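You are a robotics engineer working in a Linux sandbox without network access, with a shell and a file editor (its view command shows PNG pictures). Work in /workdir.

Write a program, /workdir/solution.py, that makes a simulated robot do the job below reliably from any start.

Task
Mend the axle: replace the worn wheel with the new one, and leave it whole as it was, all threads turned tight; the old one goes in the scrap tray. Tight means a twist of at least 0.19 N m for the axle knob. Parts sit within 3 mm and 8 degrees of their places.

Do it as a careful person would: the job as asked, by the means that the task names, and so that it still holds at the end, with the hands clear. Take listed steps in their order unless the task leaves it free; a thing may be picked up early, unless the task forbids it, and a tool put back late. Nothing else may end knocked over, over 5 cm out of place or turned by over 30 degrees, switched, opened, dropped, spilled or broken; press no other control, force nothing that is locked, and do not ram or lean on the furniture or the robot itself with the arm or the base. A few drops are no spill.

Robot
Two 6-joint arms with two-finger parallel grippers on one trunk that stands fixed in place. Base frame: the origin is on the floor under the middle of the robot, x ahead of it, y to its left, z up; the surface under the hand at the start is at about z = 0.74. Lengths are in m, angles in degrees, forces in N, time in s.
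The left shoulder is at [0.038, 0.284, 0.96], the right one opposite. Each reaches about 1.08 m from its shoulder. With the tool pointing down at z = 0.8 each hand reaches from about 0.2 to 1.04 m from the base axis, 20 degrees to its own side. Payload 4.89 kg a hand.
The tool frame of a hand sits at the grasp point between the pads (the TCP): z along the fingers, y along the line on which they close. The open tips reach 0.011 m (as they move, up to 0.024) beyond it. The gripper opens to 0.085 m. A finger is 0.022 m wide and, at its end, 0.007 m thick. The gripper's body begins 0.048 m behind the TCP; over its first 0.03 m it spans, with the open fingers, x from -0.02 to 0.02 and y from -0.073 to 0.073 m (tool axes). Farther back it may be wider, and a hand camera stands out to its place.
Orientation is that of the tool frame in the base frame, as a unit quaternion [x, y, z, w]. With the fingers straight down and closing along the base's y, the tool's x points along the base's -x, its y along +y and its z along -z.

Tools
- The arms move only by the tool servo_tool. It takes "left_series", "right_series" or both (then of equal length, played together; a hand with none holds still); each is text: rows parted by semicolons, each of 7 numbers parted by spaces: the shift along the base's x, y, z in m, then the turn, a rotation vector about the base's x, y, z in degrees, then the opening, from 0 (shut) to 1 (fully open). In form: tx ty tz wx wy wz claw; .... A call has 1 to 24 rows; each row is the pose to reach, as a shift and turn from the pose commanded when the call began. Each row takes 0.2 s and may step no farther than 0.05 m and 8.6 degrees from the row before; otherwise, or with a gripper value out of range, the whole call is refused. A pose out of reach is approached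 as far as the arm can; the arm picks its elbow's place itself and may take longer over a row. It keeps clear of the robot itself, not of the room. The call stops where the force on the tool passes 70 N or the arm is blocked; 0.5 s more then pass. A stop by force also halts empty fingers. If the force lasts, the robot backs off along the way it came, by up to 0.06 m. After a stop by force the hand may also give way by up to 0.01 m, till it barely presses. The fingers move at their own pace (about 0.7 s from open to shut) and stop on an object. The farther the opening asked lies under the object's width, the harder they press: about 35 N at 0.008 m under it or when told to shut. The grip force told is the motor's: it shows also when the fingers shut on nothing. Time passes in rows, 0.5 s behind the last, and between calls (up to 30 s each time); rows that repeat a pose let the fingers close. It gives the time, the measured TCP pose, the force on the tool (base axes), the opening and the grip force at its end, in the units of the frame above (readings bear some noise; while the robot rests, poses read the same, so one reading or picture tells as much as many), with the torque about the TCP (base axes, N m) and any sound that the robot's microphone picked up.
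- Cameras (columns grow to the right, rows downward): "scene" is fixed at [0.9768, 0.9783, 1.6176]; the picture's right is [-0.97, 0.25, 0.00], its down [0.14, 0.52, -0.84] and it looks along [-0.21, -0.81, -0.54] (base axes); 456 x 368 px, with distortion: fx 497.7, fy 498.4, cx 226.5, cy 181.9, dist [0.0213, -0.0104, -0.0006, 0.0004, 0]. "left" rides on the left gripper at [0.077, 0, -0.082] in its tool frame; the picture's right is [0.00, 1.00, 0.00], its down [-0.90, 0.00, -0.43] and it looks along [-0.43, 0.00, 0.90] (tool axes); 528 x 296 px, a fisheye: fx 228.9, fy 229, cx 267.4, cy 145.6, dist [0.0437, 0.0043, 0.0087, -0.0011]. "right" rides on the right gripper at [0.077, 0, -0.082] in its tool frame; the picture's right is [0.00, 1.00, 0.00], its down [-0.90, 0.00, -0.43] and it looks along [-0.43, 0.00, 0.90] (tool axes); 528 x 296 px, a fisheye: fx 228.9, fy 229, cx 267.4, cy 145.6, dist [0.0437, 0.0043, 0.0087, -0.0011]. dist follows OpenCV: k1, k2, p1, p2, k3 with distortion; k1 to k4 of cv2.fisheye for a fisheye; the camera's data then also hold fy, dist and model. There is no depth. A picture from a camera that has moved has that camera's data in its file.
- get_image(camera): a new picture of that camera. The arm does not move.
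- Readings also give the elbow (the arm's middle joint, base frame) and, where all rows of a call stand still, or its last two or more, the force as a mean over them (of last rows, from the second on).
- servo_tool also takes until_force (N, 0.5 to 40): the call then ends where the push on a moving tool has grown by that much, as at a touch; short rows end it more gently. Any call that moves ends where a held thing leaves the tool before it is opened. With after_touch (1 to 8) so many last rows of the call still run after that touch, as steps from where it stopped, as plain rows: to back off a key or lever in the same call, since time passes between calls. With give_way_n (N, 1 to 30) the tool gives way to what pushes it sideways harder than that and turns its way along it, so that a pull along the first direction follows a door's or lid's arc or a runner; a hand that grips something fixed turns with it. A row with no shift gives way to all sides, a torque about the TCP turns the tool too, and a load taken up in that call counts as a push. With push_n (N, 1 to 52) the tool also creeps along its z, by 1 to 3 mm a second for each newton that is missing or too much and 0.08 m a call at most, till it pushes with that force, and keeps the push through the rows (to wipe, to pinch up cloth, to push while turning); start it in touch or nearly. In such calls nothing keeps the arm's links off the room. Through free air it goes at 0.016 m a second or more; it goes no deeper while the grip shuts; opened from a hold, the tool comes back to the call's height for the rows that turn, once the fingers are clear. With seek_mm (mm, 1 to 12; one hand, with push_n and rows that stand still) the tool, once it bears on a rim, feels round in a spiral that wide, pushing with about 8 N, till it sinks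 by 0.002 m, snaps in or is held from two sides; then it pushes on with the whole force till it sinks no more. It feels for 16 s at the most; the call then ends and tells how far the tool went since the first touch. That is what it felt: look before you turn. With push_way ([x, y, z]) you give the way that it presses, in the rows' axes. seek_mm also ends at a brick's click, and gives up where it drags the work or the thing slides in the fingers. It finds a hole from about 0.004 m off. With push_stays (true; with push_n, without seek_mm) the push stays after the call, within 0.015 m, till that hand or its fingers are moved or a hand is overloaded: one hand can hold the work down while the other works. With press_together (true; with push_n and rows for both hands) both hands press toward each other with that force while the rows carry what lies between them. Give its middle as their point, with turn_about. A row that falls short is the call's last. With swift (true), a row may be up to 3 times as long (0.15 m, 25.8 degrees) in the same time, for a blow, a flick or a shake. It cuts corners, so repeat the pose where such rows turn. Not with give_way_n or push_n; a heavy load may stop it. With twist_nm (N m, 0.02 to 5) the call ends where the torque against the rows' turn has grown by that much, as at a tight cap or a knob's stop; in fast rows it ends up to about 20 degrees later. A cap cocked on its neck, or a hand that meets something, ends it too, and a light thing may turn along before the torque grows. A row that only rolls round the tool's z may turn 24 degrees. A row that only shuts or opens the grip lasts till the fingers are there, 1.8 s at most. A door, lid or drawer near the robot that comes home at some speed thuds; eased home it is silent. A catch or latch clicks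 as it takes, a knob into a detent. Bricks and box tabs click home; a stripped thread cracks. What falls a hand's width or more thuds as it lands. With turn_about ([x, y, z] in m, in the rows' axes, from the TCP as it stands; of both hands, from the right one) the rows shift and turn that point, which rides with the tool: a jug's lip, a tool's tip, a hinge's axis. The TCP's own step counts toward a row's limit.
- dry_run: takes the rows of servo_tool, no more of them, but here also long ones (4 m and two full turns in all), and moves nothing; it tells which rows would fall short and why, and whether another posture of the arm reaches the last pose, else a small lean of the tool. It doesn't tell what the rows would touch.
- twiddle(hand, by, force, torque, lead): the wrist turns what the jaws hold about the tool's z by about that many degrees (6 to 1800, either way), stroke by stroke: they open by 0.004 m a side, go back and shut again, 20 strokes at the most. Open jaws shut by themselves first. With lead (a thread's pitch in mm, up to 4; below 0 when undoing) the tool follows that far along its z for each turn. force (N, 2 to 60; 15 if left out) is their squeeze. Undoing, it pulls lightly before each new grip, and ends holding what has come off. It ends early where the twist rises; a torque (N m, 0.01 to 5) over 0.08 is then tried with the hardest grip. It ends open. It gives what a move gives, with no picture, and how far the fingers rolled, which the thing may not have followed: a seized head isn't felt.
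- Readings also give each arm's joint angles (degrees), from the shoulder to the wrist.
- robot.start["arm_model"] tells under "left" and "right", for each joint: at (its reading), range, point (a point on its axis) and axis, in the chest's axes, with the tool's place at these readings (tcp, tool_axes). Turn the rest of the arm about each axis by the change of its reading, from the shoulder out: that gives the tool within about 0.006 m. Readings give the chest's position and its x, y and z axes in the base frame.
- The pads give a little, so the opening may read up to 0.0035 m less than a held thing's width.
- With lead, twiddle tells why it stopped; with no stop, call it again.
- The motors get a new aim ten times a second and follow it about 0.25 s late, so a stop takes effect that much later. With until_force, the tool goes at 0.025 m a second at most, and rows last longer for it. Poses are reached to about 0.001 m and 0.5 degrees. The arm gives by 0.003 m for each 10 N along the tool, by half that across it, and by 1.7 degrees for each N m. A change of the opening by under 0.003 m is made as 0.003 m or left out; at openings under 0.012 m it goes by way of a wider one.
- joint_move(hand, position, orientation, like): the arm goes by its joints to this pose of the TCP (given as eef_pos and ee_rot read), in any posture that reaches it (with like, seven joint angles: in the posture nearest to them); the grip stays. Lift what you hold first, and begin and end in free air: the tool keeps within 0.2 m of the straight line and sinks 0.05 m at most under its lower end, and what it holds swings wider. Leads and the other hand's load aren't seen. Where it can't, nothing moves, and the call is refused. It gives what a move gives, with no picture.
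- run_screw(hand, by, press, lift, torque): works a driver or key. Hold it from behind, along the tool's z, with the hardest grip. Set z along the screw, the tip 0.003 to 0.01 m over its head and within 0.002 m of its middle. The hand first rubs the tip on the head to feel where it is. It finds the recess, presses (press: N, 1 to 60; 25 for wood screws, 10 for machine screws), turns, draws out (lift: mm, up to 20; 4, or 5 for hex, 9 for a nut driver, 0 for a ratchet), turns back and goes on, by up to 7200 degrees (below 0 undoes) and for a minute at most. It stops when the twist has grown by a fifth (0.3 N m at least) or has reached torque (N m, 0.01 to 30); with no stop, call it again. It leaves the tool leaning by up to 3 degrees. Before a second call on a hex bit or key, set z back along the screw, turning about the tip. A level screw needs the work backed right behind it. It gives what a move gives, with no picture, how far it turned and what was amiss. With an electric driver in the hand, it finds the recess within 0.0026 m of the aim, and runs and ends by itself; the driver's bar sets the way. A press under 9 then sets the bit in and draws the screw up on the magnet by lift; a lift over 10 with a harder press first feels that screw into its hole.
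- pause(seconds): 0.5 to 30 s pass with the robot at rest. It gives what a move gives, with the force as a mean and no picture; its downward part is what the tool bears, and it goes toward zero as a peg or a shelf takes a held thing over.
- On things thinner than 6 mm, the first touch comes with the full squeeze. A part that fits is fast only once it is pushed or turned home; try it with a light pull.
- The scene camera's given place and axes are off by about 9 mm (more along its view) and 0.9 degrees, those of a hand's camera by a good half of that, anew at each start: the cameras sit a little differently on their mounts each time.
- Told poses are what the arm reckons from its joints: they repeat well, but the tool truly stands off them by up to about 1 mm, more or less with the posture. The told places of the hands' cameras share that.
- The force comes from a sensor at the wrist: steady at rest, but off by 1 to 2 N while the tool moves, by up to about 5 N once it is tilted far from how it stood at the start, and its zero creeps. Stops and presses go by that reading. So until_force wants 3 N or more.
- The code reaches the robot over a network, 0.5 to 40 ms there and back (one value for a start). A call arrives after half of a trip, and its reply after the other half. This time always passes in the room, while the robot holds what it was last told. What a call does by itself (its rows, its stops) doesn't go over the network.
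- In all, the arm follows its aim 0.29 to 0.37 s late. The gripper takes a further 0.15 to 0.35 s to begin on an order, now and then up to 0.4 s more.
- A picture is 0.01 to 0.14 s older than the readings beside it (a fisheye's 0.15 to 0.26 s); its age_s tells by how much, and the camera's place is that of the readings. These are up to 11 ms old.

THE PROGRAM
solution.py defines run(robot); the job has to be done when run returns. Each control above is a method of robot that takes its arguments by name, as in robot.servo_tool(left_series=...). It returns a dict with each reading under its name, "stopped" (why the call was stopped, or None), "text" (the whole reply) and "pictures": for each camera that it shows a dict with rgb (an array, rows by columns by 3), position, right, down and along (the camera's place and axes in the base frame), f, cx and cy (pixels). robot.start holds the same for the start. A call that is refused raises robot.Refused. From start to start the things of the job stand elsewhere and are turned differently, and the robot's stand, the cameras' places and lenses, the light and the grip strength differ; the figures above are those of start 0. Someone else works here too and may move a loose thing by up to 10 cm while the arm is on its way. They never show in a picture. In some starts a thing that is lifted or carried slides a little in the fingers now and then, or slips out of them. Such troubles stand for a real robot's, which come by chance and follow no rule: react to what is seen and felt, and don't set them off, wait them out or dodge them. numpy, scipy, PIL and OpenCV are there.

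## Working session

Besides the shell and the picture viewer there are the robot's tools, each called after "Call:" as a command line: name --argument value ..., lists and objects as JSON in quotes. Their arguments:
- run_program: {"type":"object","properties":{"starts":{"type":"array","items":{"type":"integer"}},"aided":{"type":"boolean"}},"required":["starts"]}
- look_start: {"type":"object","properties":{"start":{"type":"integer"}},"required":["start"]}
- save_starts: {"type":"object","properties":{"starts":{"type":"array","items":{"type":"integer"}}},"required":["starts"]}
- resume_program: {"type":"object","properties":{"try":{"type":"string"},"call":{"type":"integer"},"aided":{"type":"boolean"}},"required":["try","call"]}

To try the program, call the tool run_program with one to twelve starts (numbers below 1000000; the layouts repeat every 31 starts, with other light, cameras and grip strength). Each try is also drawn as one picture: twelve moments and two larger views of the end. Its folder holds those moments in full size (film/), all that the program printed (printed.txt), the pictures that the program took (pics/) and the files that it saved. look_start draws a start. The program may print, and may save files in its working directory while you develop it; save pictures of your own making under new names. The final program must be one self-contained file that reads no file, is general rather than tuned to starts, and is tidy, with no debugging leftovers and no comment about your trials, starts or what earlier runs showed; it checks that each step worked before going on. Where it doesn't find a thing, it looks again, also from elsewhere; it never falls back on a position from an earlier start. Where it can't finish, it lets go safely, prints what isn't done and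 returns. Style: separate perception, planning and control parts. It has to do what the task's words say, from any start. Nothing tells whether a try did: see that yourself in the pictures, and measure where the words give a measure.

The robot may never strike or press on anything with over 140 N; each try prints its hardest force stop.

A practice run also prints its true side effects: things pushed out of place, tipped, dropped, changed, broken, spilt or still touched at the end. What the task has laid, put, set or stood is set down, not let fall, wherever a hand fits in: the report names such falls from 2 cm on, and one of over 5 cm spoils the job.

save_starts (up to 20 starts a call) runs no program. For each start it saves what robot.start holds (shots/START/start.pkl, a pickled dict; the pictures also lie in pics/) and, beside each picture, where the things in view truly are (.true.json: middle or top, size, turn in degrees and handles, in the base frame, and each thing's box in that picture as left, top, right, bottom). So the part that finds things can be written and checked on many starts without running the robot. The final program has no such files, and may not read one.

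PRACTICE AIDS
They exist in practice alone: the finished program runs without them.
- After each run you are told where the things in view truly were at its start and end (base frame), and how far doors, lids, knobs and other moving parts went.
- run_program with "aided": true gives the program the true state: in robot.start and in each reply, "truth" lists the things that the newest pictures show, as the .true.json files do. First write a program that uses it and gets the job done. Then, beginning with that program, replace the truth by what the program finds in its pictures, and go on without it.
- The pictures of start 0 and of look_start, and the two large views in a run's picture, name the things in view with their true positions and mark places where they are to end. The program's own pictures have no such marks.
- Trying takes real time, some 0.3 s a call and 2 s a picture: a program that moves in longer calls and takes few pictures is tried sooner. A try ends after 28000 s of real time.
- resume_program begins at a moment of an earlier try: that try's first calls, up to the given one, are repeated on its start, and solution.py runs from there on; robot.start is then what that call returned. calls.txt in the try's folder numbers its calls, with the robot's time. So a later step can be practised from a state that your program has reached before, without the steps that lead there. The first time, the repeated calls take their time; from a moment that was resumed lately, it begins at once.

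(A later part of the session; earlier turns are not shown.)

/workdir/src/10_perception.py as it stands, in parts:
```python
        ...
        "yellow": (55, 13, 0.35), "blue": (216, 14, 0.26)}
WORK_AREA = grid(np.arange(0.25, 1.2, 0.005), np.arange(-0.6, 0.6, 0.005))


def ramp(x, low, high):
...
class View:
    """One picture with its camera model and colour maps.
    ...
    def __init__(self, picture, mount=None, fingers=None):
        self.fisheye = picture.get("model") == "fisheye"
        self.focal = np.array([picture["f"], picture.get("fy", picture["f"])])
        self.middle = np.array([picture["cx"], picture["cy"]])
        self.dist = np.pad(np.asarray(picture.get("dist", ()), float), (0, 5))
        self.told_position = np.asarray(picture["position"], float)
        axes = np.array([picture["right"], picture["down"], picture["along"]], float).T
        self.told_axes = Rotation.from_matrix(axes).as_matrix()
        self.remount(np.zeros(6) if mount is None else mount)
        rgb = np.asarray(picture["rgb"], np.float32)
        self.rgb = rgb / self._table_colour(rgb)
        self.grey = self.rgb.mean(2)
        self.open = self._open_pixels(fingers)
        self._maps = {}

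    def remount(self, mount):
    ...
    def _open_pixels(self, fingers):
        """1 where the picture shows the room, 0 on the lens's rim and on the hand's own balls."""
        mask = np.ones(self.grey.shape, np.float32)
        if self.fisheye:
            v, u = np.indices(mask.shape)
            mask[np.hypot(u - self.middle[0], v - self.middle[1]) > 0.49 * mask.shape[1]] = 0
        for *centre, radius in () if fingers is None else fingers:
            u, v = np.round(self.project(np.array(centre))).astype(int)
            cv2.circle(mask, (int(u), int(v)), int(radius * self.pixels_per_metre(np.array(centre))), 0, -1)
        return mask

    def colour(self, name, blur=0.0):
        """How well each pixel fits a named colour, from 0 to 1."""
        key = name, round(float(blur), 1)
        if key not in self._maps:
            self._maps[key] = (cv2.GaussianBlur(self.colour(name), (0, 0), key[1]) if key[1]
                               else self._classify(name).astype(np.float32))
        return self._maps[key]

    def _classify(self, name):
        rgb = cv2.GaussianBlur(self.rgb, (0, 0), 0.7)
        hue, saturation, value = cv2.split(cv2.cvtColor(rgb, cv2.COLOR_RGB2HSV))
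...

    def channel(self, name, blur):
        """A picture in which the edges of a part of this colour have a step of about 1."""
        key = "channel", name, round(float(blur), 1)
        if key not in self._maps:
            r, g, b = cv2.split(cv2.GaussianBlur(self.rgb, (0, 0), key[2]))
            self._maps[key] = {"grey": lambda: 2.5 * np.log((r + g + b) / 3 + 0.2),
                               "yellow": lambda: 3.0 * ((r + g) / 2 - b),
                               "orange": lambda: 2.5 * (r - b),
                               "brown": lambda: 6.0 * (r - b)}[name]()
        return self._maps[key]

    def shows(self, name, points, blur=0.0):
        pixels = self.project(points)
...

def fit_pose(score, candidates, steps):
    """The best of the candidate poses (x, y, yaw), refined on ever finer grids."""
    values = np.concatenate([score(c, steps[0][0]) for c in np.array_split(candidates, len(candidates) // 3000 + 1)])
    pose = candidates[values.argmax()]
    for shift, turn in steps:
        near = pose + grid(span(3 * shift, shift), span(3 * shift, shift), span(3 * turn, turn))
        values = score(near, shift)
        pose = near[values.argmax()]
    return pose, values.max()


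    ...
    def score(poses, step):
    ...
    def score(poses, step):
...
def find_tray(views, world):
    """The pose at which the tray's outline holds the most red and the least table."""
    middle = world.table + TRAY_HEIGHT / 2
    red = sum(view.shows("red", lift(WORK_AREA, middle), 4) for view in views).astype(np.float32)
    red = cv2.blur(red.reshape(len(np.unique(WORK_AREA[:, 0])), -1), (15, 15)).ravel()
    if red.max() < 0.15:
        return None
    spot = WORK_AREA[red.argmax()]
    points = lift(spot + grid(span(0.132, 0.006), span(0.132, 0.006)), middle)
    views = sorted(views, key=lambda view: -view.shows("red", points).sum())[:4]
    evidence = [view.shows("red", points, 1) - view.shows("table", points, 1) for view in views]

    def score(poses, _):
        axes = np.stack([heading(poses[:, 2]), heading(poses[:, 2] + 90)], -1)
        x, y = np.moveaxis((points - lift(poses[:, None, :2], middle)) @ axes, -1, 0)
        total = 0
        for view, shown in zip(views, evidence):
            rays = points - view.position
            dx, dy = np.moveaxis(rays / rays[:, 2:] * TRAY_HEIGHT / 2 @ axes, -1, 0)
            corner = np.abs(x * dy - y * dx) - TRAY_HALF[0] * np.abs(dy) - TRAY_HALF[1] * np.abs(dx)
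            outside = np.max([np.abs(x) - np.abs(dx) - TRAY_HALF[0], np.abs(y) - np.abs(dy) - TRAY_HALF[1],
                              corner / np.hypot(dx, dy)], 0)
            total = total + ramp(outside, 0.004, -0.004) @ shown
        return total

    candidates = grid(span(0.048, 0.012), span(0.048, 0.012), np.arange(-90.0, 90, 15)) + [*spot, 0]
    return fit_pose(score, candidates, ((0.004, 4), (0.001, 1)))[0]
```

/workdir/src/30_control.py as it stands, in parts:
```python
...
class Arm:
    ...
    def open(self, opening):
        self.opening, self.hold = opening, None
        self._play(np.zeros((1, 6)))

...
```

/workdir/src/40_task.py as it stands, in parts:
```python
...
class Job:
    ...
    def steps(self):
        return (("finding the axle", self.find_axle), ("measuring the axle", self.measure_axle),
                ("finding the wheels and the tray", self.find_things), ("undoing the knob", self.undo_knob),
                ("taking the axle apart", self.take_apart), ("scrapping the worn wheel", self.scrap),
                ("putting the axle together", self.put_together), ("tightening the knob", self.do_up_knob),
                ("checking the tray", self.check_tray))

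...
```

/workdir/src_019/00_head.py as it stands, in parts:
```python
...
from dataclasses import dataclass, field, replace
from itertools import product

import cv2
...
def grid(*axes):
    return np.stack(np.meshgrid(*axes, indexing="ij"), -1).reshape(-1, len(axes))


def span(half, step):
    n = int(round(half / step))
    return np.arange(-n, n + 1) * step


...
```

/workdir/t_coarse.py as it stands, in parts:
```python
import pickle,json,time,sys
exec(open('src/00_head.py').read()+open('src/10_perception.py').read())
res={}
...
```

View /workdir/runs/027_start218/film.png

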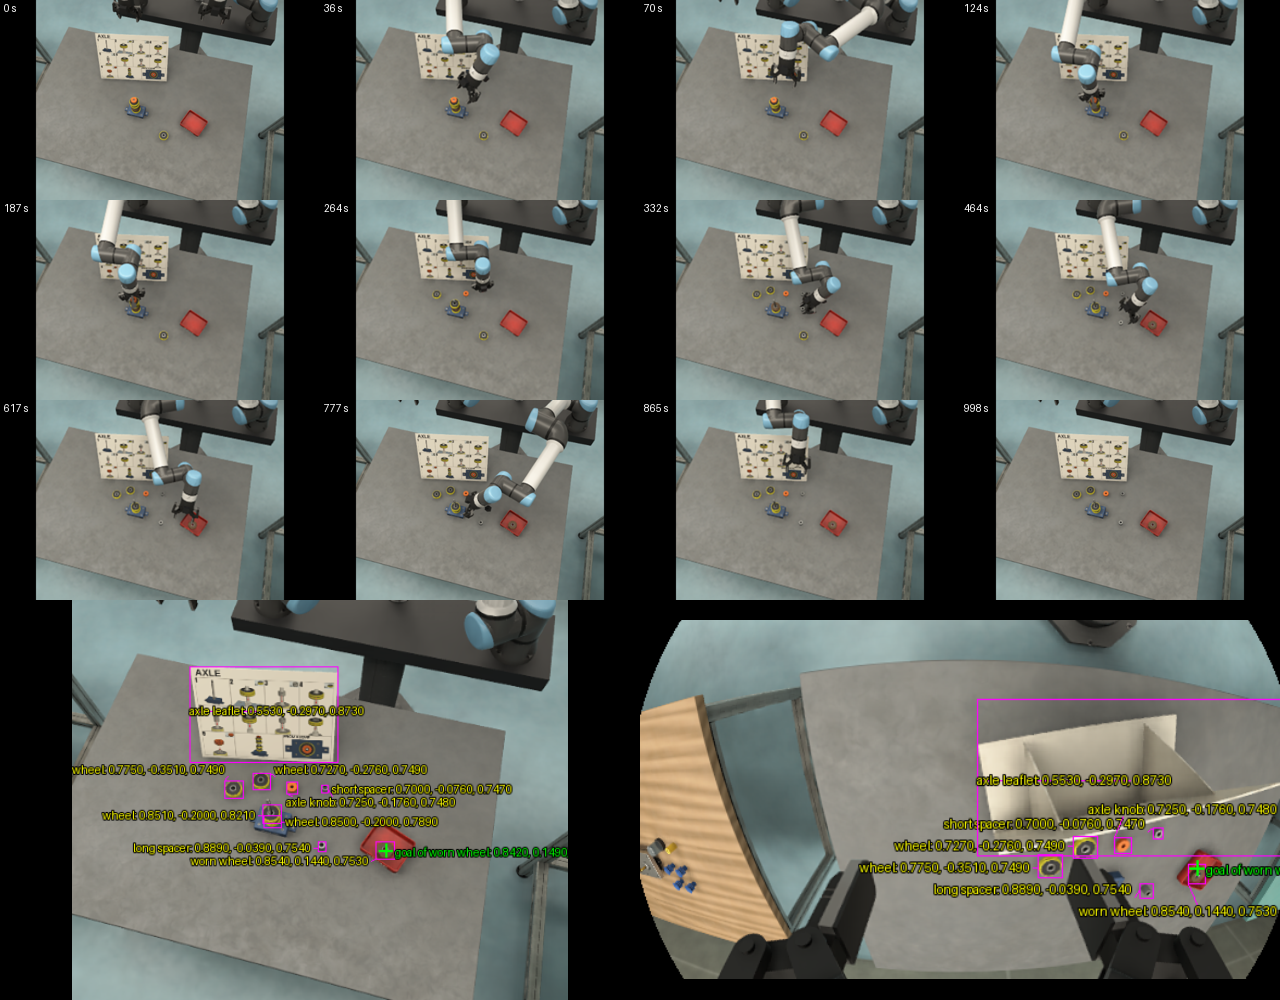

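```bash
cd /workdir && grep -n "\.grey\|_maps" src/*.py | cut -c1-140; python3 - <<'EOF'
def sub(path, old, new):
    s = open(path).read()
    assert s.count(old) == 1, (path, old, s.count(old))
    open(path, "w").write(s.replace(old, new))
P="src/10_perception.py"
sub("src/00_head.py", "from itertools import product\n", "from functools import lru_cache\nfrom itertools import product\n")
sub(P, '''        self.grey = self.rgb.mean(2)
        self.open = self._open_pixels(fingers)
        self._maps = {}
''', '''        self.open = self._open_pixels(fingers)
''')
sub(P, "np.ones(self.grey.shape, np.float32)", "np.ones(self.rgb.shape[:2], np.uint8)")
sub(P, '''        key = name, round(float(blur), 1)
        if key not in self._maps:
            self._maps[key] = (cv2.GaussianBlur(self.colour(name), (0, 0), key[1]) if key[1]
                               else self._classify(name).astype(np.float32))
        return self._maps[key]

    def _classify(self, name):
''', '''        return self._map(View._classify, name, round(float(blur), 1))

    def channel(self, name, blur):
        """A picture in which the edges of a part of this colour have a step of about 1."""
        return self._map(View._contrast, name, round(float(blur), 1))

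    @lru_cache(maxsize=MAPS_KEPT)
    def _map(self, make, name, blur):
        return make(self, name, blur).astype(np.float32)

    def _contrast(self, name, blur):
        r, g, b = cv2.split(cv2.GaussianBlur(self.rgb, (0, 0), blur))
        if name == "grey":
            return 2.5 * np.log((r + g + b) / 3 + 0.2)
        return 3.0 * ((r + g) / 2 - b) if name == "yellow" else (2.5 if name == "orange" else 6.0) * (r - b)

    def _classify(self, name, blur):
        if blur:
            return cv2.GaussianBlur(self.colour(name), (0, 0), blur)
''')
sub(P, '''    def channel(self, name, blur):
        """A picture in which the edges of a part of this colour have a step of about 1."""
        key = "channel", name, round(float(blur), 1)
        if key not in self._maps:
            r, g, b = cv2.split(cv2.GaussianBlur(self.rgb, (0, 0), key[2]))
            self._maps[key] = {"grey": lambda: 2.5 * np.log((r + g + b) / 3 + 0.2),
                               "yellow": lambda: 3.0 * ((r + g) / 2 - b),
                               "orange": lambda: 2.5 * (r - b),
                               "brown": lambda: 6.0 * (r - b)}[name]()
        return self._maps[key]

''', '')
sub(P, '''np.arange(-0.6, 0.6, 0.005))
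''', '''np.arange(-0.6, 0.6, 0.005))
MAPS_KEPT = 48      # colour maps of all views together
''')
sub(P, '''def fit_pose(score, candidates, steps):
    """The best of the candidate poses (x, y, yaw), refined on ever finer grids."""
    values = np.concatenate([score(c, steps[0][0]) for c in np.array_split(candidates, len(candidates) // 3000 + 1)])
    pose = candidates[values.argmax()]
    for shift, turn in steps:
        near = pose + grid(span(3 * shift, shift), span(3 * shift, shift), span(3 * turn, turn))
        values = score(near, shift)
        pose = near[values.argmax()]
    return pose, values.max()
''', '''def fit_pose(score, candidates, steps, batch=1500):
    """The best of the candidate poses (x, y, yaw), refined on ever finer grids, and its score."""
    def best(poses, step):
        values = np.concatenate([score(some, step) for some in np.array_split(poses, len(poses) // batch + 1)])
        return poses[values.argmax()], values.max()

    pose, value = best(candidates, steps[0][0])
    for shift, turn in steps:
        near = grid(span(3 * shift, shift), span(3 * shift, shift), span(3 * turn, turn))
        pose, value = best(pose + near, shift)
    return pose, value
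''')
sub(P, "((0.004, 4), (0.001, 1)))[0]", "((0.004, 4), (0.001, 1)), batch=50)[0]")
sub("t_mem.py", "Ls=", "note=lambda *a:0\nLs=")
EOF
python3 t_mem.py; ./build.sh
```

```text
src/10_perception.py:45:        self.grey = self.rgb.mean(2)
src/10_perception.py:47:        self._maps = {}
src/10_perception.py:79:        mask = np.ones(self.grey.shape, np.float32)
src/10_perception.py:91:        if key not in self._maps:
src/10_perception.py:92:            self._maps[key] = (cv2.GaussianBlur(self.colour(name), (0, 0), key[1]) if key[1]
src/10_perception.py:94:        return self._maps[key]
src/10_perception.py:117:        if key not in self._maps:
src/10_perception.py:119:            self._maps[key] = {"grey": lambda: 2.5 * np.log((r + g + b) / 3 + 0.2),
src/10_perception.py:123:        return self._maps[key]
rss 120
views          now   33 peak   40 MB  0.1s
axle           now   44 peak   51 MB  0.2s
leaflet3       now   57 peak   66 MB  2.3s
leaflet5       now   62 peak   76 MB  3.9s
leaflet11      now   61 peak   75 MB  7.9s
leaflet17      now   61 peak   75 MB  17.0s
jig            now   61 peak   67 MB  0.1s
tray           now   62 peak   72 MB  0.5s
bare           now   62 peak   75 MB  0.2s
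strays         now   62 peak   71 MB  1.1s
calibrate      now   62 peak   69 MB  1.9s
near           now   62 peak   72 MB  0.2s
identify       now   62 peak   77 MB  2.8s
main           now   62 peak   62 MB  0.0s
next           now   62 peak   66 MB  0.2s
calposes       now   62 peak   67 MB  0.0s
rss 197
```

Call:
run_program --starts '[218]' --aided true

```text
start 218: the program ran to its end; ended at 746 s after 364 calls; force stops 0; side effects: none; picture: runs/028_start218/film.png
truly, at the start (base frame, m): wheel middle [0.85, -0.2, 0.789], turned 90.0 degrees; wheel middle [0.957, -0.005, 0.749], turned 70.0 degrees; long spacer middle [0.85, -0.2, 0.844], turned 90.0 degrees; wheel middle [0.85, -0.2, 0.867], turned 90.0 degrees; wheel middle [0.85, -0.2, 0.899], turned 90.0 degrees; axle knob middle [0.85, -0.2, 0.918], turned 90.0 degrees; worn wheel middle [0.85, -0.2, 0.821], turned 90.0 degrees; scrap tray top [0.842, 0.149, 0.744], turned 68.0 degrees; axle leaflet middle [0.553, -0.297, 0.873], turned 101.0 degrees
truly, at the end (base frame, m): wheel middle [0.85, -0.2, 0.789], turned 90.0 degrees; wheel middle [0.851, -0.2, 0.821], turned 55.0 degrees; long spacer middle [0.85, -0.2, 0.844], turned 97.0 degrees; wheel middle [0.85, -0.2, 0.867], turned 89.0 degrees; wheel middle [0.85, -0.2, 0.899], turned 89.0 degrees; axle knob middle [0.85, -0.2, 0.918], turned 176.0 degrees; worn wheel middle [0.854, 0.144, 0.753], turned 98.0 degrees; scrap tray top [0.842, 0.149, 0.744], turned 68.0 degrees; axle leaflet middle [0.553, -0.297, 0.873], turned 101.0 degrees
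The axle is mended and the worn wheel is in the scrap tray.
real 1029 s, sim 746 s, calls 364
```

```bash
cd /workdir && wc -l src/*.py && cat src/00_head.py src/10_perception.py
```

```text
  224 src/00_head.py
  256 src/10_perception.py
  123 src/12_rings.py
  171 src/14_parts.py
  264 src/20_planning.py
  178 src/22_moves.py
  102 src/30_control.py
  382 src/32_skills.py
  219 src/40_task.py
 1919 total
"""Mend the axle: undo the knob, unstack down to the worn wheel, scrap that wheel,
restack with the new one and turn the knob tight.

The file has five parts: the world model, perception, planning, control and the task.
Lengths are in metres, angles in degrees and forces in newtons, all in the base frame.
"""
from contextlib import suppress
from copy import copy
from dataclasses import dataclass, field, replace
from functools import lru_cache
from itertools import product

import cv2
import numpy as np
from scipy.optimize import least_squares
from scipy.spatial.transform import Rotation


# ======================================================================================
# World model
# ======================================================================================

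UP = np.array([0.0, 0.0, 1.0])


@dataclass(frozen=True)
class Shape:
    """A ring-shaped part: its size, its colour and the circles that show on its faces.

    A circle is (radius, channel, sign); sign is 1 where the channel is higher inside it.
    boss is the height of a narrower foot under the part's body.
    """
    name: str
    radius: float
    height: float
    colour: str
    circles: tuple
    rounding: float = 0.0
    boss: float = 0.0

    @property
    def width(self):
        return 2 * self.radius

    @property
    def ball(self):
        """The radius of the least ball that holds the part."""
        return np.hypot(self.radius, self.height / 2)


HUB = ((0.0067, "grey", -1), (0.0102, "grey", 1))
SPACER_END = ((0.0065, "grey", -1), (0.0107, "grey", 1))
WHEEL = Shape("wheel", 0.0256, 0.018, "yellow", HUB + ((0.0227, "yellow", -1),), 0.0042)
WORN_WHEEL = Shape("worn wheel", 0.025, 0.018, "brown", HUB, 0.003)
SHORT_SPACER = Shape("short spacer", 0.0107, 0.014, "grey", SPACER_END)
LONG_SPACER = Shape("long spacer", 0.0107, 0.028, "grey", SPACER_END)
KNOB = Shape("knob", 0.0161, 0.017, "orange", ((0.0053, "orange", -1), (0.0161, "orange", 1)), boss=0.0045)

# The whole axle from the bottom up, with the height of each part's underside over the table.
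STACK = ((WHEEL, 0.040), (SHORT_SPACER, 0.058), (WHEEL, 0.072), (LONG_SPACER, 0.090),
         (WHEEL, 0.118), (SHORT_SPACER, 0.136), (WHEEL, 0.150), (KNOB, 0.169))
KNOB_TOP = STACK[-1][1] + KNOB.height
AXLE_TIP = 0.1825
AXLE_RADIUS = 0.006
THREAD_LEAD = 0.0015
THREAD_LENGTH = 0.009
JIG_HALF = np.array([0.035, 0.07])
JIG_HEIGHT = 0.027
TRAY_HALF = np.array([0.063, 0.053])
TRAY_HEIGHT = 0.03
TRAY_FLOOR = 0.004
# The leaflet stands like a tent: its half width, and its front foot, ridge and back foot.
LEAFLET_HALF = 0.21
LEAFLET_SECTION = np.array([[-0.0965, 0.0], [0.0565, 0.265], [0.0965, 0.0]])
NOMINAL_TABLE = 0.74


class Mishap(Exception):
    """A step did not work; it may be tried again after a fresh look."""


class OutOfReach(Mishap):
    """The arm has no way to a place; nothing was moved."""


class GiveUp(Exception):
    """The job cannot be finished."""


@dataclass(eq=False)
class Part:
    """A part and what is known of it. place: axle, table, tray, hand or lost; axis points to its top."""
    shape: Shape
    seat: float
    place: str
    centre: np.ndarray
    axis: np.ndarray = field(default_factory=UP.copy)

    @property
    def upright(self):
        return self.axis[2] > 0.99


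@dataclass
class World:
    """Axle as x, y; jig, tray and leaflet as x, y, yaw."""
    table: float = NOMINAL_TABLE
    axle: np.ndarray = None
    jig: np.ndarray = None
    tray: np.ndarray = None
    leaflet: np.ndarray = None
    parts: list = field(default_factory=list)

    def on_axle(self, height):
        return np.array([*self.axle, self.table + height])

    def seated_centre(self, part):
        """Where a part comes to rest when it is put on the axle; the knob rests on its thread."""
        return self.on_axle(part.seat + part.shape.height / 2 + (THREAD_LENGTH if part.shape is KNOB else 0))

    def loose_parts(self, but=None):
        return [part for part in self.parts if part.place in ("table", "tray") and part is not but]

    def in_tray(self, points):
        return (np.abs(local(points, self.tray, self.table)[..., :2]) < TRAY_HALF).all(-1)

    def ground(self, point):
        """The height of the table, the jig or the tray's floor under a point."""
        if jig_distance(lift(point[:2], self.table), self) < -0.004:
            return self.table + JIG_HEIGHT
        return self.table + (TRAY_FLOOR if self.tray is not None and self.in_tray(point) else 0)


def unit(v):
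    return v / np.maximum(np.linalg.norm(v, axis=-1, keepdims=True), 1e-12)


def heading(yaw):
    """Level unit vector(s) at this yaw."""
    a = np.radians(yaw)
    return np.stack([np.cos(a), np.sin(a), np.zeros_like(a)], -1)


def lift(xy, z):
    return np.concatenate([xy, np.full_like(xy[..., :1], z)], -1)


def placed(points, poses, z):
    """Local points (K, 3) of things standing at poses (..., x y yaw), as (..., K, 3)."""
    poses = np.asarray(poses, float)[..., None, :]
    foot = np.concatenate([poses[..., :2], np.full_like(poses[..., :1], z)], -1)
    return (foot + points[:, :1] * heading(poses[..., 2])
            + points[:, 1:2] * heading(poses[..., 2] + 90) + points[:, 2:] * UP)


def local(points, pose, z):
    """Base points in the frame of a thing standing at pose (x, y, yaw)."""
    axes = np.array([heading(pose[2]), heading(pose[2] + 90), UP])
    return (points - [pose[0], pose[1], z]) @ axes.T


def grid(*axes):
    return np.stack(np.meshgrid(*axes, indexing="ij"), -1).reshape(-1, len(axes))


def span(half, step):
    n = int(round(half / step))
    return np.arange(-n, n + 1) * step


def box_distance(points, low, high):
    """Signed distance from points to an axis-aligned box."""
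    d = np.maximum(np.asarray(low) - points, points - np.asarray(high))
    return np.linalg.norm(np.maximum(d, 0), axis=-1) + np.minimum(d.max(-1), 0)


def middle_height(shape, axis):
    """How high a part's middle is over its lowest point."""
    return shape.height / 2 * np.abs(axis[..., 2]) + shape.radius * np.hypot(axis[..., 0], axis[..., 1])


def cylinder_distance(points, centre, axis, radius, height):
    along = (points - centre) @ axis
    across = np.linalg.norm(points - centre - along[..., None] * axis, axis=-1)
    return box_distance(np.stack([across, along], -1), [-radius, -height / 2], [radius, height / 2])


def leaflet_distance(points, world):
    p = local(points, world.leaflet, world.table)
    q = p[..., 1:]
    gaps, inside = [], True
    for a, b in zip(LEAFLET_SECTION, np.roll(LEAFLET_SECTION, -1, 0)):
        edge = b - a
        t = np.clip((q - a) @ edge / (edge @ edge), 0, 1)
        gaps.append(np.linalg.norm(q - a - t[..., None] * edge, axis=-1))
        inside = inside & ((q - a) @ [edge[1], -edge[0]] >= 0)
    section = np.min(gaps, 0) * np.where(inside, -1, 1)
    d = np.stack([section, np.abs(p[..., 0]) - LEAFLET_HALF], -1)
    return np.linalg.norm(np.maximum(d, 0), axis=-1) + np.minimum(d.max(-1), 0)


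def jig_distance(points, world):
    return box_distance(local(points, world.jig, world.table), [*-JIG_HALF, -1], [*JIG_HALF, JIG_HEIGHT])


def tray_distance(points, world, hollow=False):
    p = local(points, world.tray, world.table)
    outer = box_distance(p, [*-TRAY_HALF, -1], [*TRAY_HALF, TRAY_HEIGHT])
    if not hollow:
        return outer
    inner = TRAY_HALF - 0.003
    return np.maximum(outer, -box_distance(p, [*-inner, -1], [*inner, 1]))


def in_sight(eyes, points, world):
    """Whether neither the leaflet nor the axle's stack stands between eyes and points."""
    rays = np.linspace(*np.broadcast_arrays(points, eyes), 60)[1:]
    gaps = cylinder_distance(rays, world.on_axle(AXLE_TIP / 2), UP, WHEEL.radius, AXLE_TIP - 0.01)
    gaps = np.where(np.linalg.norm(points[..., :2] - world.axle, axis=-1) < AXLE_RADIUS, 1, gaps)
    if world.leaflet is not None:
        gaps = np.minimum(gaps, leaflet_distance(rays, world))
    return gaps.min(0) > 0.003


# ======================================================================================
# Perception
# ======================================================================================

# Hue, its tolerance and the least saturation, once the table's grey is taken as white.
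HUES = {"red": (3, 9, 0.35), "orange": (21, 10, 0.42), "brown": (26, 13, 0.22),
        "yellow": (55, 13, 0.35), "blue": (216, 14, 0.26)}
WORK_AREA = grid(np.arange(0.25, 1.2, 0.005), np.arange(-0.6, 0.6, 0.005))
MAPS_KEPT = 48      # colour maps of all views together


def ramp(x, low, high):
    return np.clip((x - low) / (high - low), 0, 1)


def lookup(image, pixels, outside=0.0):
    """Bilinear values of an image at pixel positions (..., 2)."""
    u, v = pixels[..., 0], pixels[..., 1]
    rows, cols = image.shape[:2]
    inside = (u >= 0) & (u < cols - 1) & (v >= 0) & (v < rows - 1)
    u, v = np.where(inside, u, 0), np.where(inside, v, 0)
    j, i = u.astype(int), v.astype(int)
    a, b = u - j, v - i
    value = ((1 - b) * ((1 - a) * image[i, j] + a * image[i, j + 1])
             + b * ((1 - a) * image[i + 1, j] + a * image[i + 1, j + 1]))
    return np.where(inside, value, outside)


class View:
    """One picture with its camera model and colour maps.

    mount corrects the told camera pose: a shift and a rotation vector in the camera's axes.
    """

    def __init__(self, picture, mount=None, fingers=None):
        self.fisheye = picture.get("model") == "fisheye"
        self.focal = np.array([picture["f"], picture.get("fy", picture["f"])])
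        self.middle = np.array([picture["cx"], picture["cy"]])
        self.dist = np.pad(np.asarray(picture.get("dist", ()), float), (0, 5))
        self.told_position = np.asarray(picture["position"], float)
        axes = np.array([picture["right"], picture["down"], picture["along"]], float).T
        self.told_axes = Rotation.from_matrix(axes).as_matrix()
        self.remount(np.zeros(6) if mount is None else mount)
        rgb = np.asarray(picture["rgb"], np.float32)
        self.rgb = rgb / self._table_colour(rgb)
        self.open = self._open_pixels(fingers)

    def remount(self, mount):
        self.position = self.told_position + self.told_axes @ mount[:3]
        self.axes = self.told_axes @ Rotation.from_rotvec(mount[3:]).as_matrix()

    def project(self, points):
        c = (points - self.position) @ self.axes
        k = self.dist
        if self.fisheye:
            r = np.maximum(np.hypot(c[..., 0], c[..., 1]), 1e-9)
            t = np.minimum(np.arctan2(r, c[..., 2]), 1.7)
            t2 = t * t
            xy = c[..., :2] * (t * (1 + t2 * (k[0] + t2 * (k[1] + t2 * (k[2] + t2 * k[3])))) / r)[..., None]
        else:
            xy = c[..., :2] / np.maximum(c[..., 2:], 1e-3)
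            r2 = np.minimum((xy * xy).sum(-1, keepdims=True), 1.5)
            xy = xy * (1 + r2 * (k[0] + r2 * (k[1] + r2 * k[4])))
        return xy * self.focal + self.middle

    def pixels_per_metre(self, point):
        return self.focal[0] / np.linalg.norm(point - self.position, axis=-1)

    def _table_colour(self, rgb):
        area = grid(np.linspace(0.35, 1.05, 60), np.linspace(-0.45, 0.45, 60), [NOMINAL_TABLE])
        pixels = self.project(area)
        colours = np.stack([lookup(rgb[..., k], pixels) for k in range(3)], -1)
        colours = colours[(colours.min(1) > 45) & (colours.min(1) > 0.8 * colours.max(1))]
        return np.median(colours, 0).astype(np.float32) if len(colours) > 20 else np.float32(128)

    def _open_pixels(self, fingers):
        """1 where the picture shows the room, 0 on the lens's rim and on the hand's own balls."""
        mask = np.ones(self.rgb.shape[:2], np.uint8)
        if self.fisheye:
            v, u = np.indices(mask.shape)
            mask[np.hypot(u - self.middle[0], v - self.middle[1]) > 0.49 * mask.shape[1]] = 0
        for *centre, radius in () if fingers is None else fingers:
            u, v = np.round(self.project(np.array(centre))).astype(int)
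            cv2.circle(mask, (int(u), int(v)), int(radius * self.pixels_per_metre(np.array(centre))), 0, -1)
        return mask

    def colour(self, name, blur=0.0):
        """How well each pixel fits a named colour, from 0 to 1."""
        return self._map(View._classify, name, round(float(blur), 1))

    def channel(self, name, blur):
        """A picture in which the edges of a part of this colour have a step of about 1."""
        return self._map(View._contrast, name, round(float(blur), 1))

    @lru_cache(maxsize=MAPS_KEPT)
    def _map(self, make, name, blur):
        return make(self, name, blur).astype(np.float32)

    def _contrast(self, name, blur):
        r, g, b = cv2.split(cv2.GaussianBlur(self.rgb, (0, 0), blur))
        if name == "grey":
            return 2.5 * np.log((r + g + b) / 3 + 0.2)
        return 3.0 * ((r + g) / 2 - b) if name == "yellow" else (2.5 if name == "orange" else 6.0) * (r - b)

    def _classify(self, name, blur):
        if blur:
            return cv2.GaussianBlur(self.colour(name), (0, 0), blur)
        rgb = cv2.GaussianBlur(self.rgb, (0, 0), 0.7)
        hue, saturation, value = cv2.split(cv2.cvtColor(rgb, cv2.COLOR_RGB2HSV))
        if name == "paper":
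            warmth = (rgb[..., 0] - rgb[..., 2]) / np.maximum(value, 0.1)
            return ramp(value, 1.15, 1.4) * ramp(saturation, 0.26, 0.18) * ramp(warmth, -0.05, 0.05)
        if name == "table":
            return ramp(saturation, 0.16, 0.1) * ramp(value, 0.45, 0.6) * ramp(value, 1.45, 1.3)
        if name == "grey":
            around = cv2.medianBlur(np.clip(128 * value, 0, 255).astype(np.uint8), 41) / 128
            return ramp(np.abs(value - around), 0.1, 0.25) * ramp(saturation, 0.3, 0.2)
        aim, tolerance, least = HUES[name]
        fit = (ramp(np.abs((hue - aim + 180) % 360 - 180), 1.25 * tolerance, 0.75 * tolerance)
               * ramp(saturation, least - 0.06, least + 0.06) * ramp(value, 0.15, 0.25))
        if name == "orange":
            return fit * ramp(value, 0.6, 0.9)
        return fit * ramp(value, 1.25, 1.05) if name == "brown" else fit

    def shows(self, name, points, blur=0.0):
        pixels = self.project(points)
        return lookup(self.colour(name, blur), pixels) * lookup(self.open, pixels)

    def sees(self, points):
        return lookup(self.open, self.project(points))


def find_axle(views, table):
    """Where the knob, the wheels and the jig line up over one another in all views."""
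    marks = [("orange", KNOB_TOP - 0.006, 2.0), ("blue", JIG_HEIGHT / 2, 1.0)]
    marks += [("yellow", seat + shape.height / 2, 0.7) for shape, seat in STACK if shape is WHEEL]
    votes = {name: np.zeros(len(WORK_AREA)) for name in ("orange", "blue", "yellow")}
    for view in views:
        blur = 0.012 * view.pixels_per_metre(np.array([0.75, 0, table]))
        for name, height, weight in marks:
            votes[name] += weight * np.sqrt(view.shows(name, lift(WORK_AREA, table + height), blur) + 1e-4)
    score = np.cbrt(votes["orange"] * votes["blue"] * votes["yellow"])
    return WORK_AREA[score.argmax()].copy() if score.max() > 0.7 else None


def find_jig(views, world):
    """The jig's yaw: the one at which its block and its two ears cover the most blue."""
    outline = np.vstack([grid([-0.028, 0.028], span(0.044, 0.011), [JIG_HEIGHT]),
                         grid(span(0.028, 0.007), [-0.044, 0.044], [JIG_HEIGHT]),
                         grid([-0.007, 0.007], [-0.064, -0.056, 0.056, 0.064], [0.005])])
    poses = grid(world.axle[:1], world.axle[1:], np.arange(-90.0, 90, 3))
    points = placed(outline, poses, world.table)
    return poses[sum(view.shows("blue", points, 1.0).mean(-1) for view in views).argmax()]


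def fit_pose(score, candidates, steps, batch=1500):
    """The best of the candidate poses (x, y, yaw), refined on ever finer grids, and its score."""
    def best(poses, step):
        values = np.concatenate([score(some, step) for some in np.array_split(poses, len(poses) // batch + 1)])
        return poses[values.argmax()], values.max()

    pose, value = best(candidates, steps[0][0])
    for shift, turn in steps:
        near = grid(span(3 * shift, shift), span(3 * shift, shift), span(3 * turn, turn))
        pose, value = best(pose + near, shift)
    return pose, value


def leaflet_front(across, upward):
    """Points of the leaflet's front in its own frame: across from -1 to 1, upward from 0 to 1."""
    uv = grid(across, upward)
    return np.c_[uv[:, 0] * LEAFLET_HALF, LEAFLET_SECTION[0] + uv[:, 1:] * np.diff(LEAFLET_SECTION[:2], axis=0)]


def leaflet_border(margin):
    """Points all round the leaflet's front, this far outside it."""
    side, end = margin / LEAFLET_HALF, margin / np.linalg.norm(np.diff(LEAFLET_SECTION[:2], axis=0))
    return np.vstack([leaflet_front(np.linspace(-0.9, 0.9, 13), (-end, 1 + end)),
                      leaflet_front((-1 - side, 1 + side), np.linspace(0.07, 0.93, 10))])


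def find_leaflet(views, world):
    """The leaflet's pose, traced from where it was thought to be and from a fresh guess; None if it does not show."""
    guesses = [guess for guess in (world.leaflet, guess_leaflet(views, world)) if guess is not None]
    fits = [trace_leaflet(views, world, guess) for guess in guesses]
    return max(fits, key=lambda fit: fit[1])[0] if fits else None


def guess_leaflet(views, world):
    """The pose at which the leaflet's front shows as paper and its surround does not, or None."""
    inside, outside = leaflet_front(np.linspace(-0.94, 0.94, 9), np.linspace(0.04, 0.96, 6)), leaflet_border(0.019)
    slope = np.diff(LEAFLET_SECTION[:2], axis=0)[0]

    def score(poses, step):
        middle, normal = np.moveaxis(placed(np.array([inside.mean(0), inside.mean(0) + [0, -slope[1], slope[0]]]),
                                            poses, world.table), -2, 0)
        total = 0
        for view in views:
            blur = max(0.4 * step * view.pixels_per_metre(np.array([*world.axle, world.table])), 1)
            facing = ramp((unit(view.position - middle) * unit(normal - middle)).sum(-1), 0.05, 0.4)
            within, around = placed(inside, poses, world.table), placed(outside, poses, world.table)
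            paper = view.shows("paper", within, blur) - view.shows("table", within, blur) * 0.5
            total = total + facing * (paper.mean(-1) - 0.8 * view.shows("paper", around, blur).mean(-1))
        return total

    candidates = grid(span(0.51, 0.03), span(0.51, 0.03), np.arange(-180.0, 180, 12)) + [*world.axle, 0]
    candidates = candidates[np.hypot(*(candidates[:, :2] - world.axle).T) > 0.12]
    pose, value = fit_pose(score, candidates, ((0.03, 6), (0.012, 3)))
    return pose if value > 0.25 else None


def trace_leaflet(views, world, guess):
    """The pose near guess at which the border of the leaflet's front lies on the most edges, and its score."""
    def score(poses, step):
        borders = [placed(leaflet_border(margin), poses, world.table) for margin in (-step - 0.002, step + 0.002)]
        total = 0
        for view in views:
            image = view.channel("grey", max(0.3 * step * view.pixels_per_metre(lift(guess[:2], world.table)), 0.8))
            inner, outer = (view.project(border) for border in borders)
            rise = signed_step(lookup(image, inner) - lookup(image, outer), 1)
            total = total + (lookup(view.open, inner) * lookup(view.open, outer) * np.tanh(2 * rise)).mean(-1)
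        return total

    candidates = guess + grid(span(0.048, 0.008), span(0.048, 0.008), span(18, 3))
    return fit_pose(score, candidates, ((0.008, 2), (0.004, 1), (0.002, 0.5)))


def find_tray(views, world):
    """The pose at which the tray's outline holds the most red and the least table."""
    middle = world.table + TRAY_HEIGHT / 2
    red = sum(view.shows("red", lift(WORK_AREA, middle), 4) for view in views).astype(np.float32)
    red = cv2.blur(red.reshape(len(np.unique(WORK_AREA[:, 0])), -1), (15, 15)).ravel()
    if red.max() < 0.15:
        return None
    spot = WORK_AREA[red.argmax()]
    points = lift(spot + grid(span(0.132, 0.006), span(0.132, 0.006)), middle)
    views = sorted(views, key=lambda view: -view.shows("red", points).sum())[:4]
    evidence = [view.shows("red", points, 1) - view.shows("table", points, 1) for view in views]

    def score(poses, _):
        axes = np.stack([heading(poses[:, 2]), heading(poses[:, 2] + 90)], -1)
        x, y = np.moveaxis((points - lift(poses[:, None, :2], middle)) @ axes, -1, 0)
        total = 0
        for view, shown in zip(views, evidence):
            rays = points - view.position
            dx, dy = np.moveaxis(rays / rays[:, 2:] * TRAY_HEIGHT / 2 @ axes, -1, 0)
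            corner = np.abs(x * dy - y * dx) - TRAY_HALF[0] * np.abs(dy) - TRAY_HALF[1] * np.abs(dx)
            outside = np.max([np.abs(x) - np.abs(dx) - TRAY_HALF[0], np.abs(y) - np.abs(dy) - TRAY_HALF[1],
                              corner / np.hypot(dx, dy)], 0)
            total = total + ramp(outside, 0.004, -0.004) @ shown
        return total

    candidates = grid(span(0.048, 0.012), span(0.048, 0.012), np.arange(-90.0, 90, 15)) + [*spot, 0]
    return fit_pose(score, candidates, ((0.004, 4), (0.001, 1)), batch=50)[0]
```

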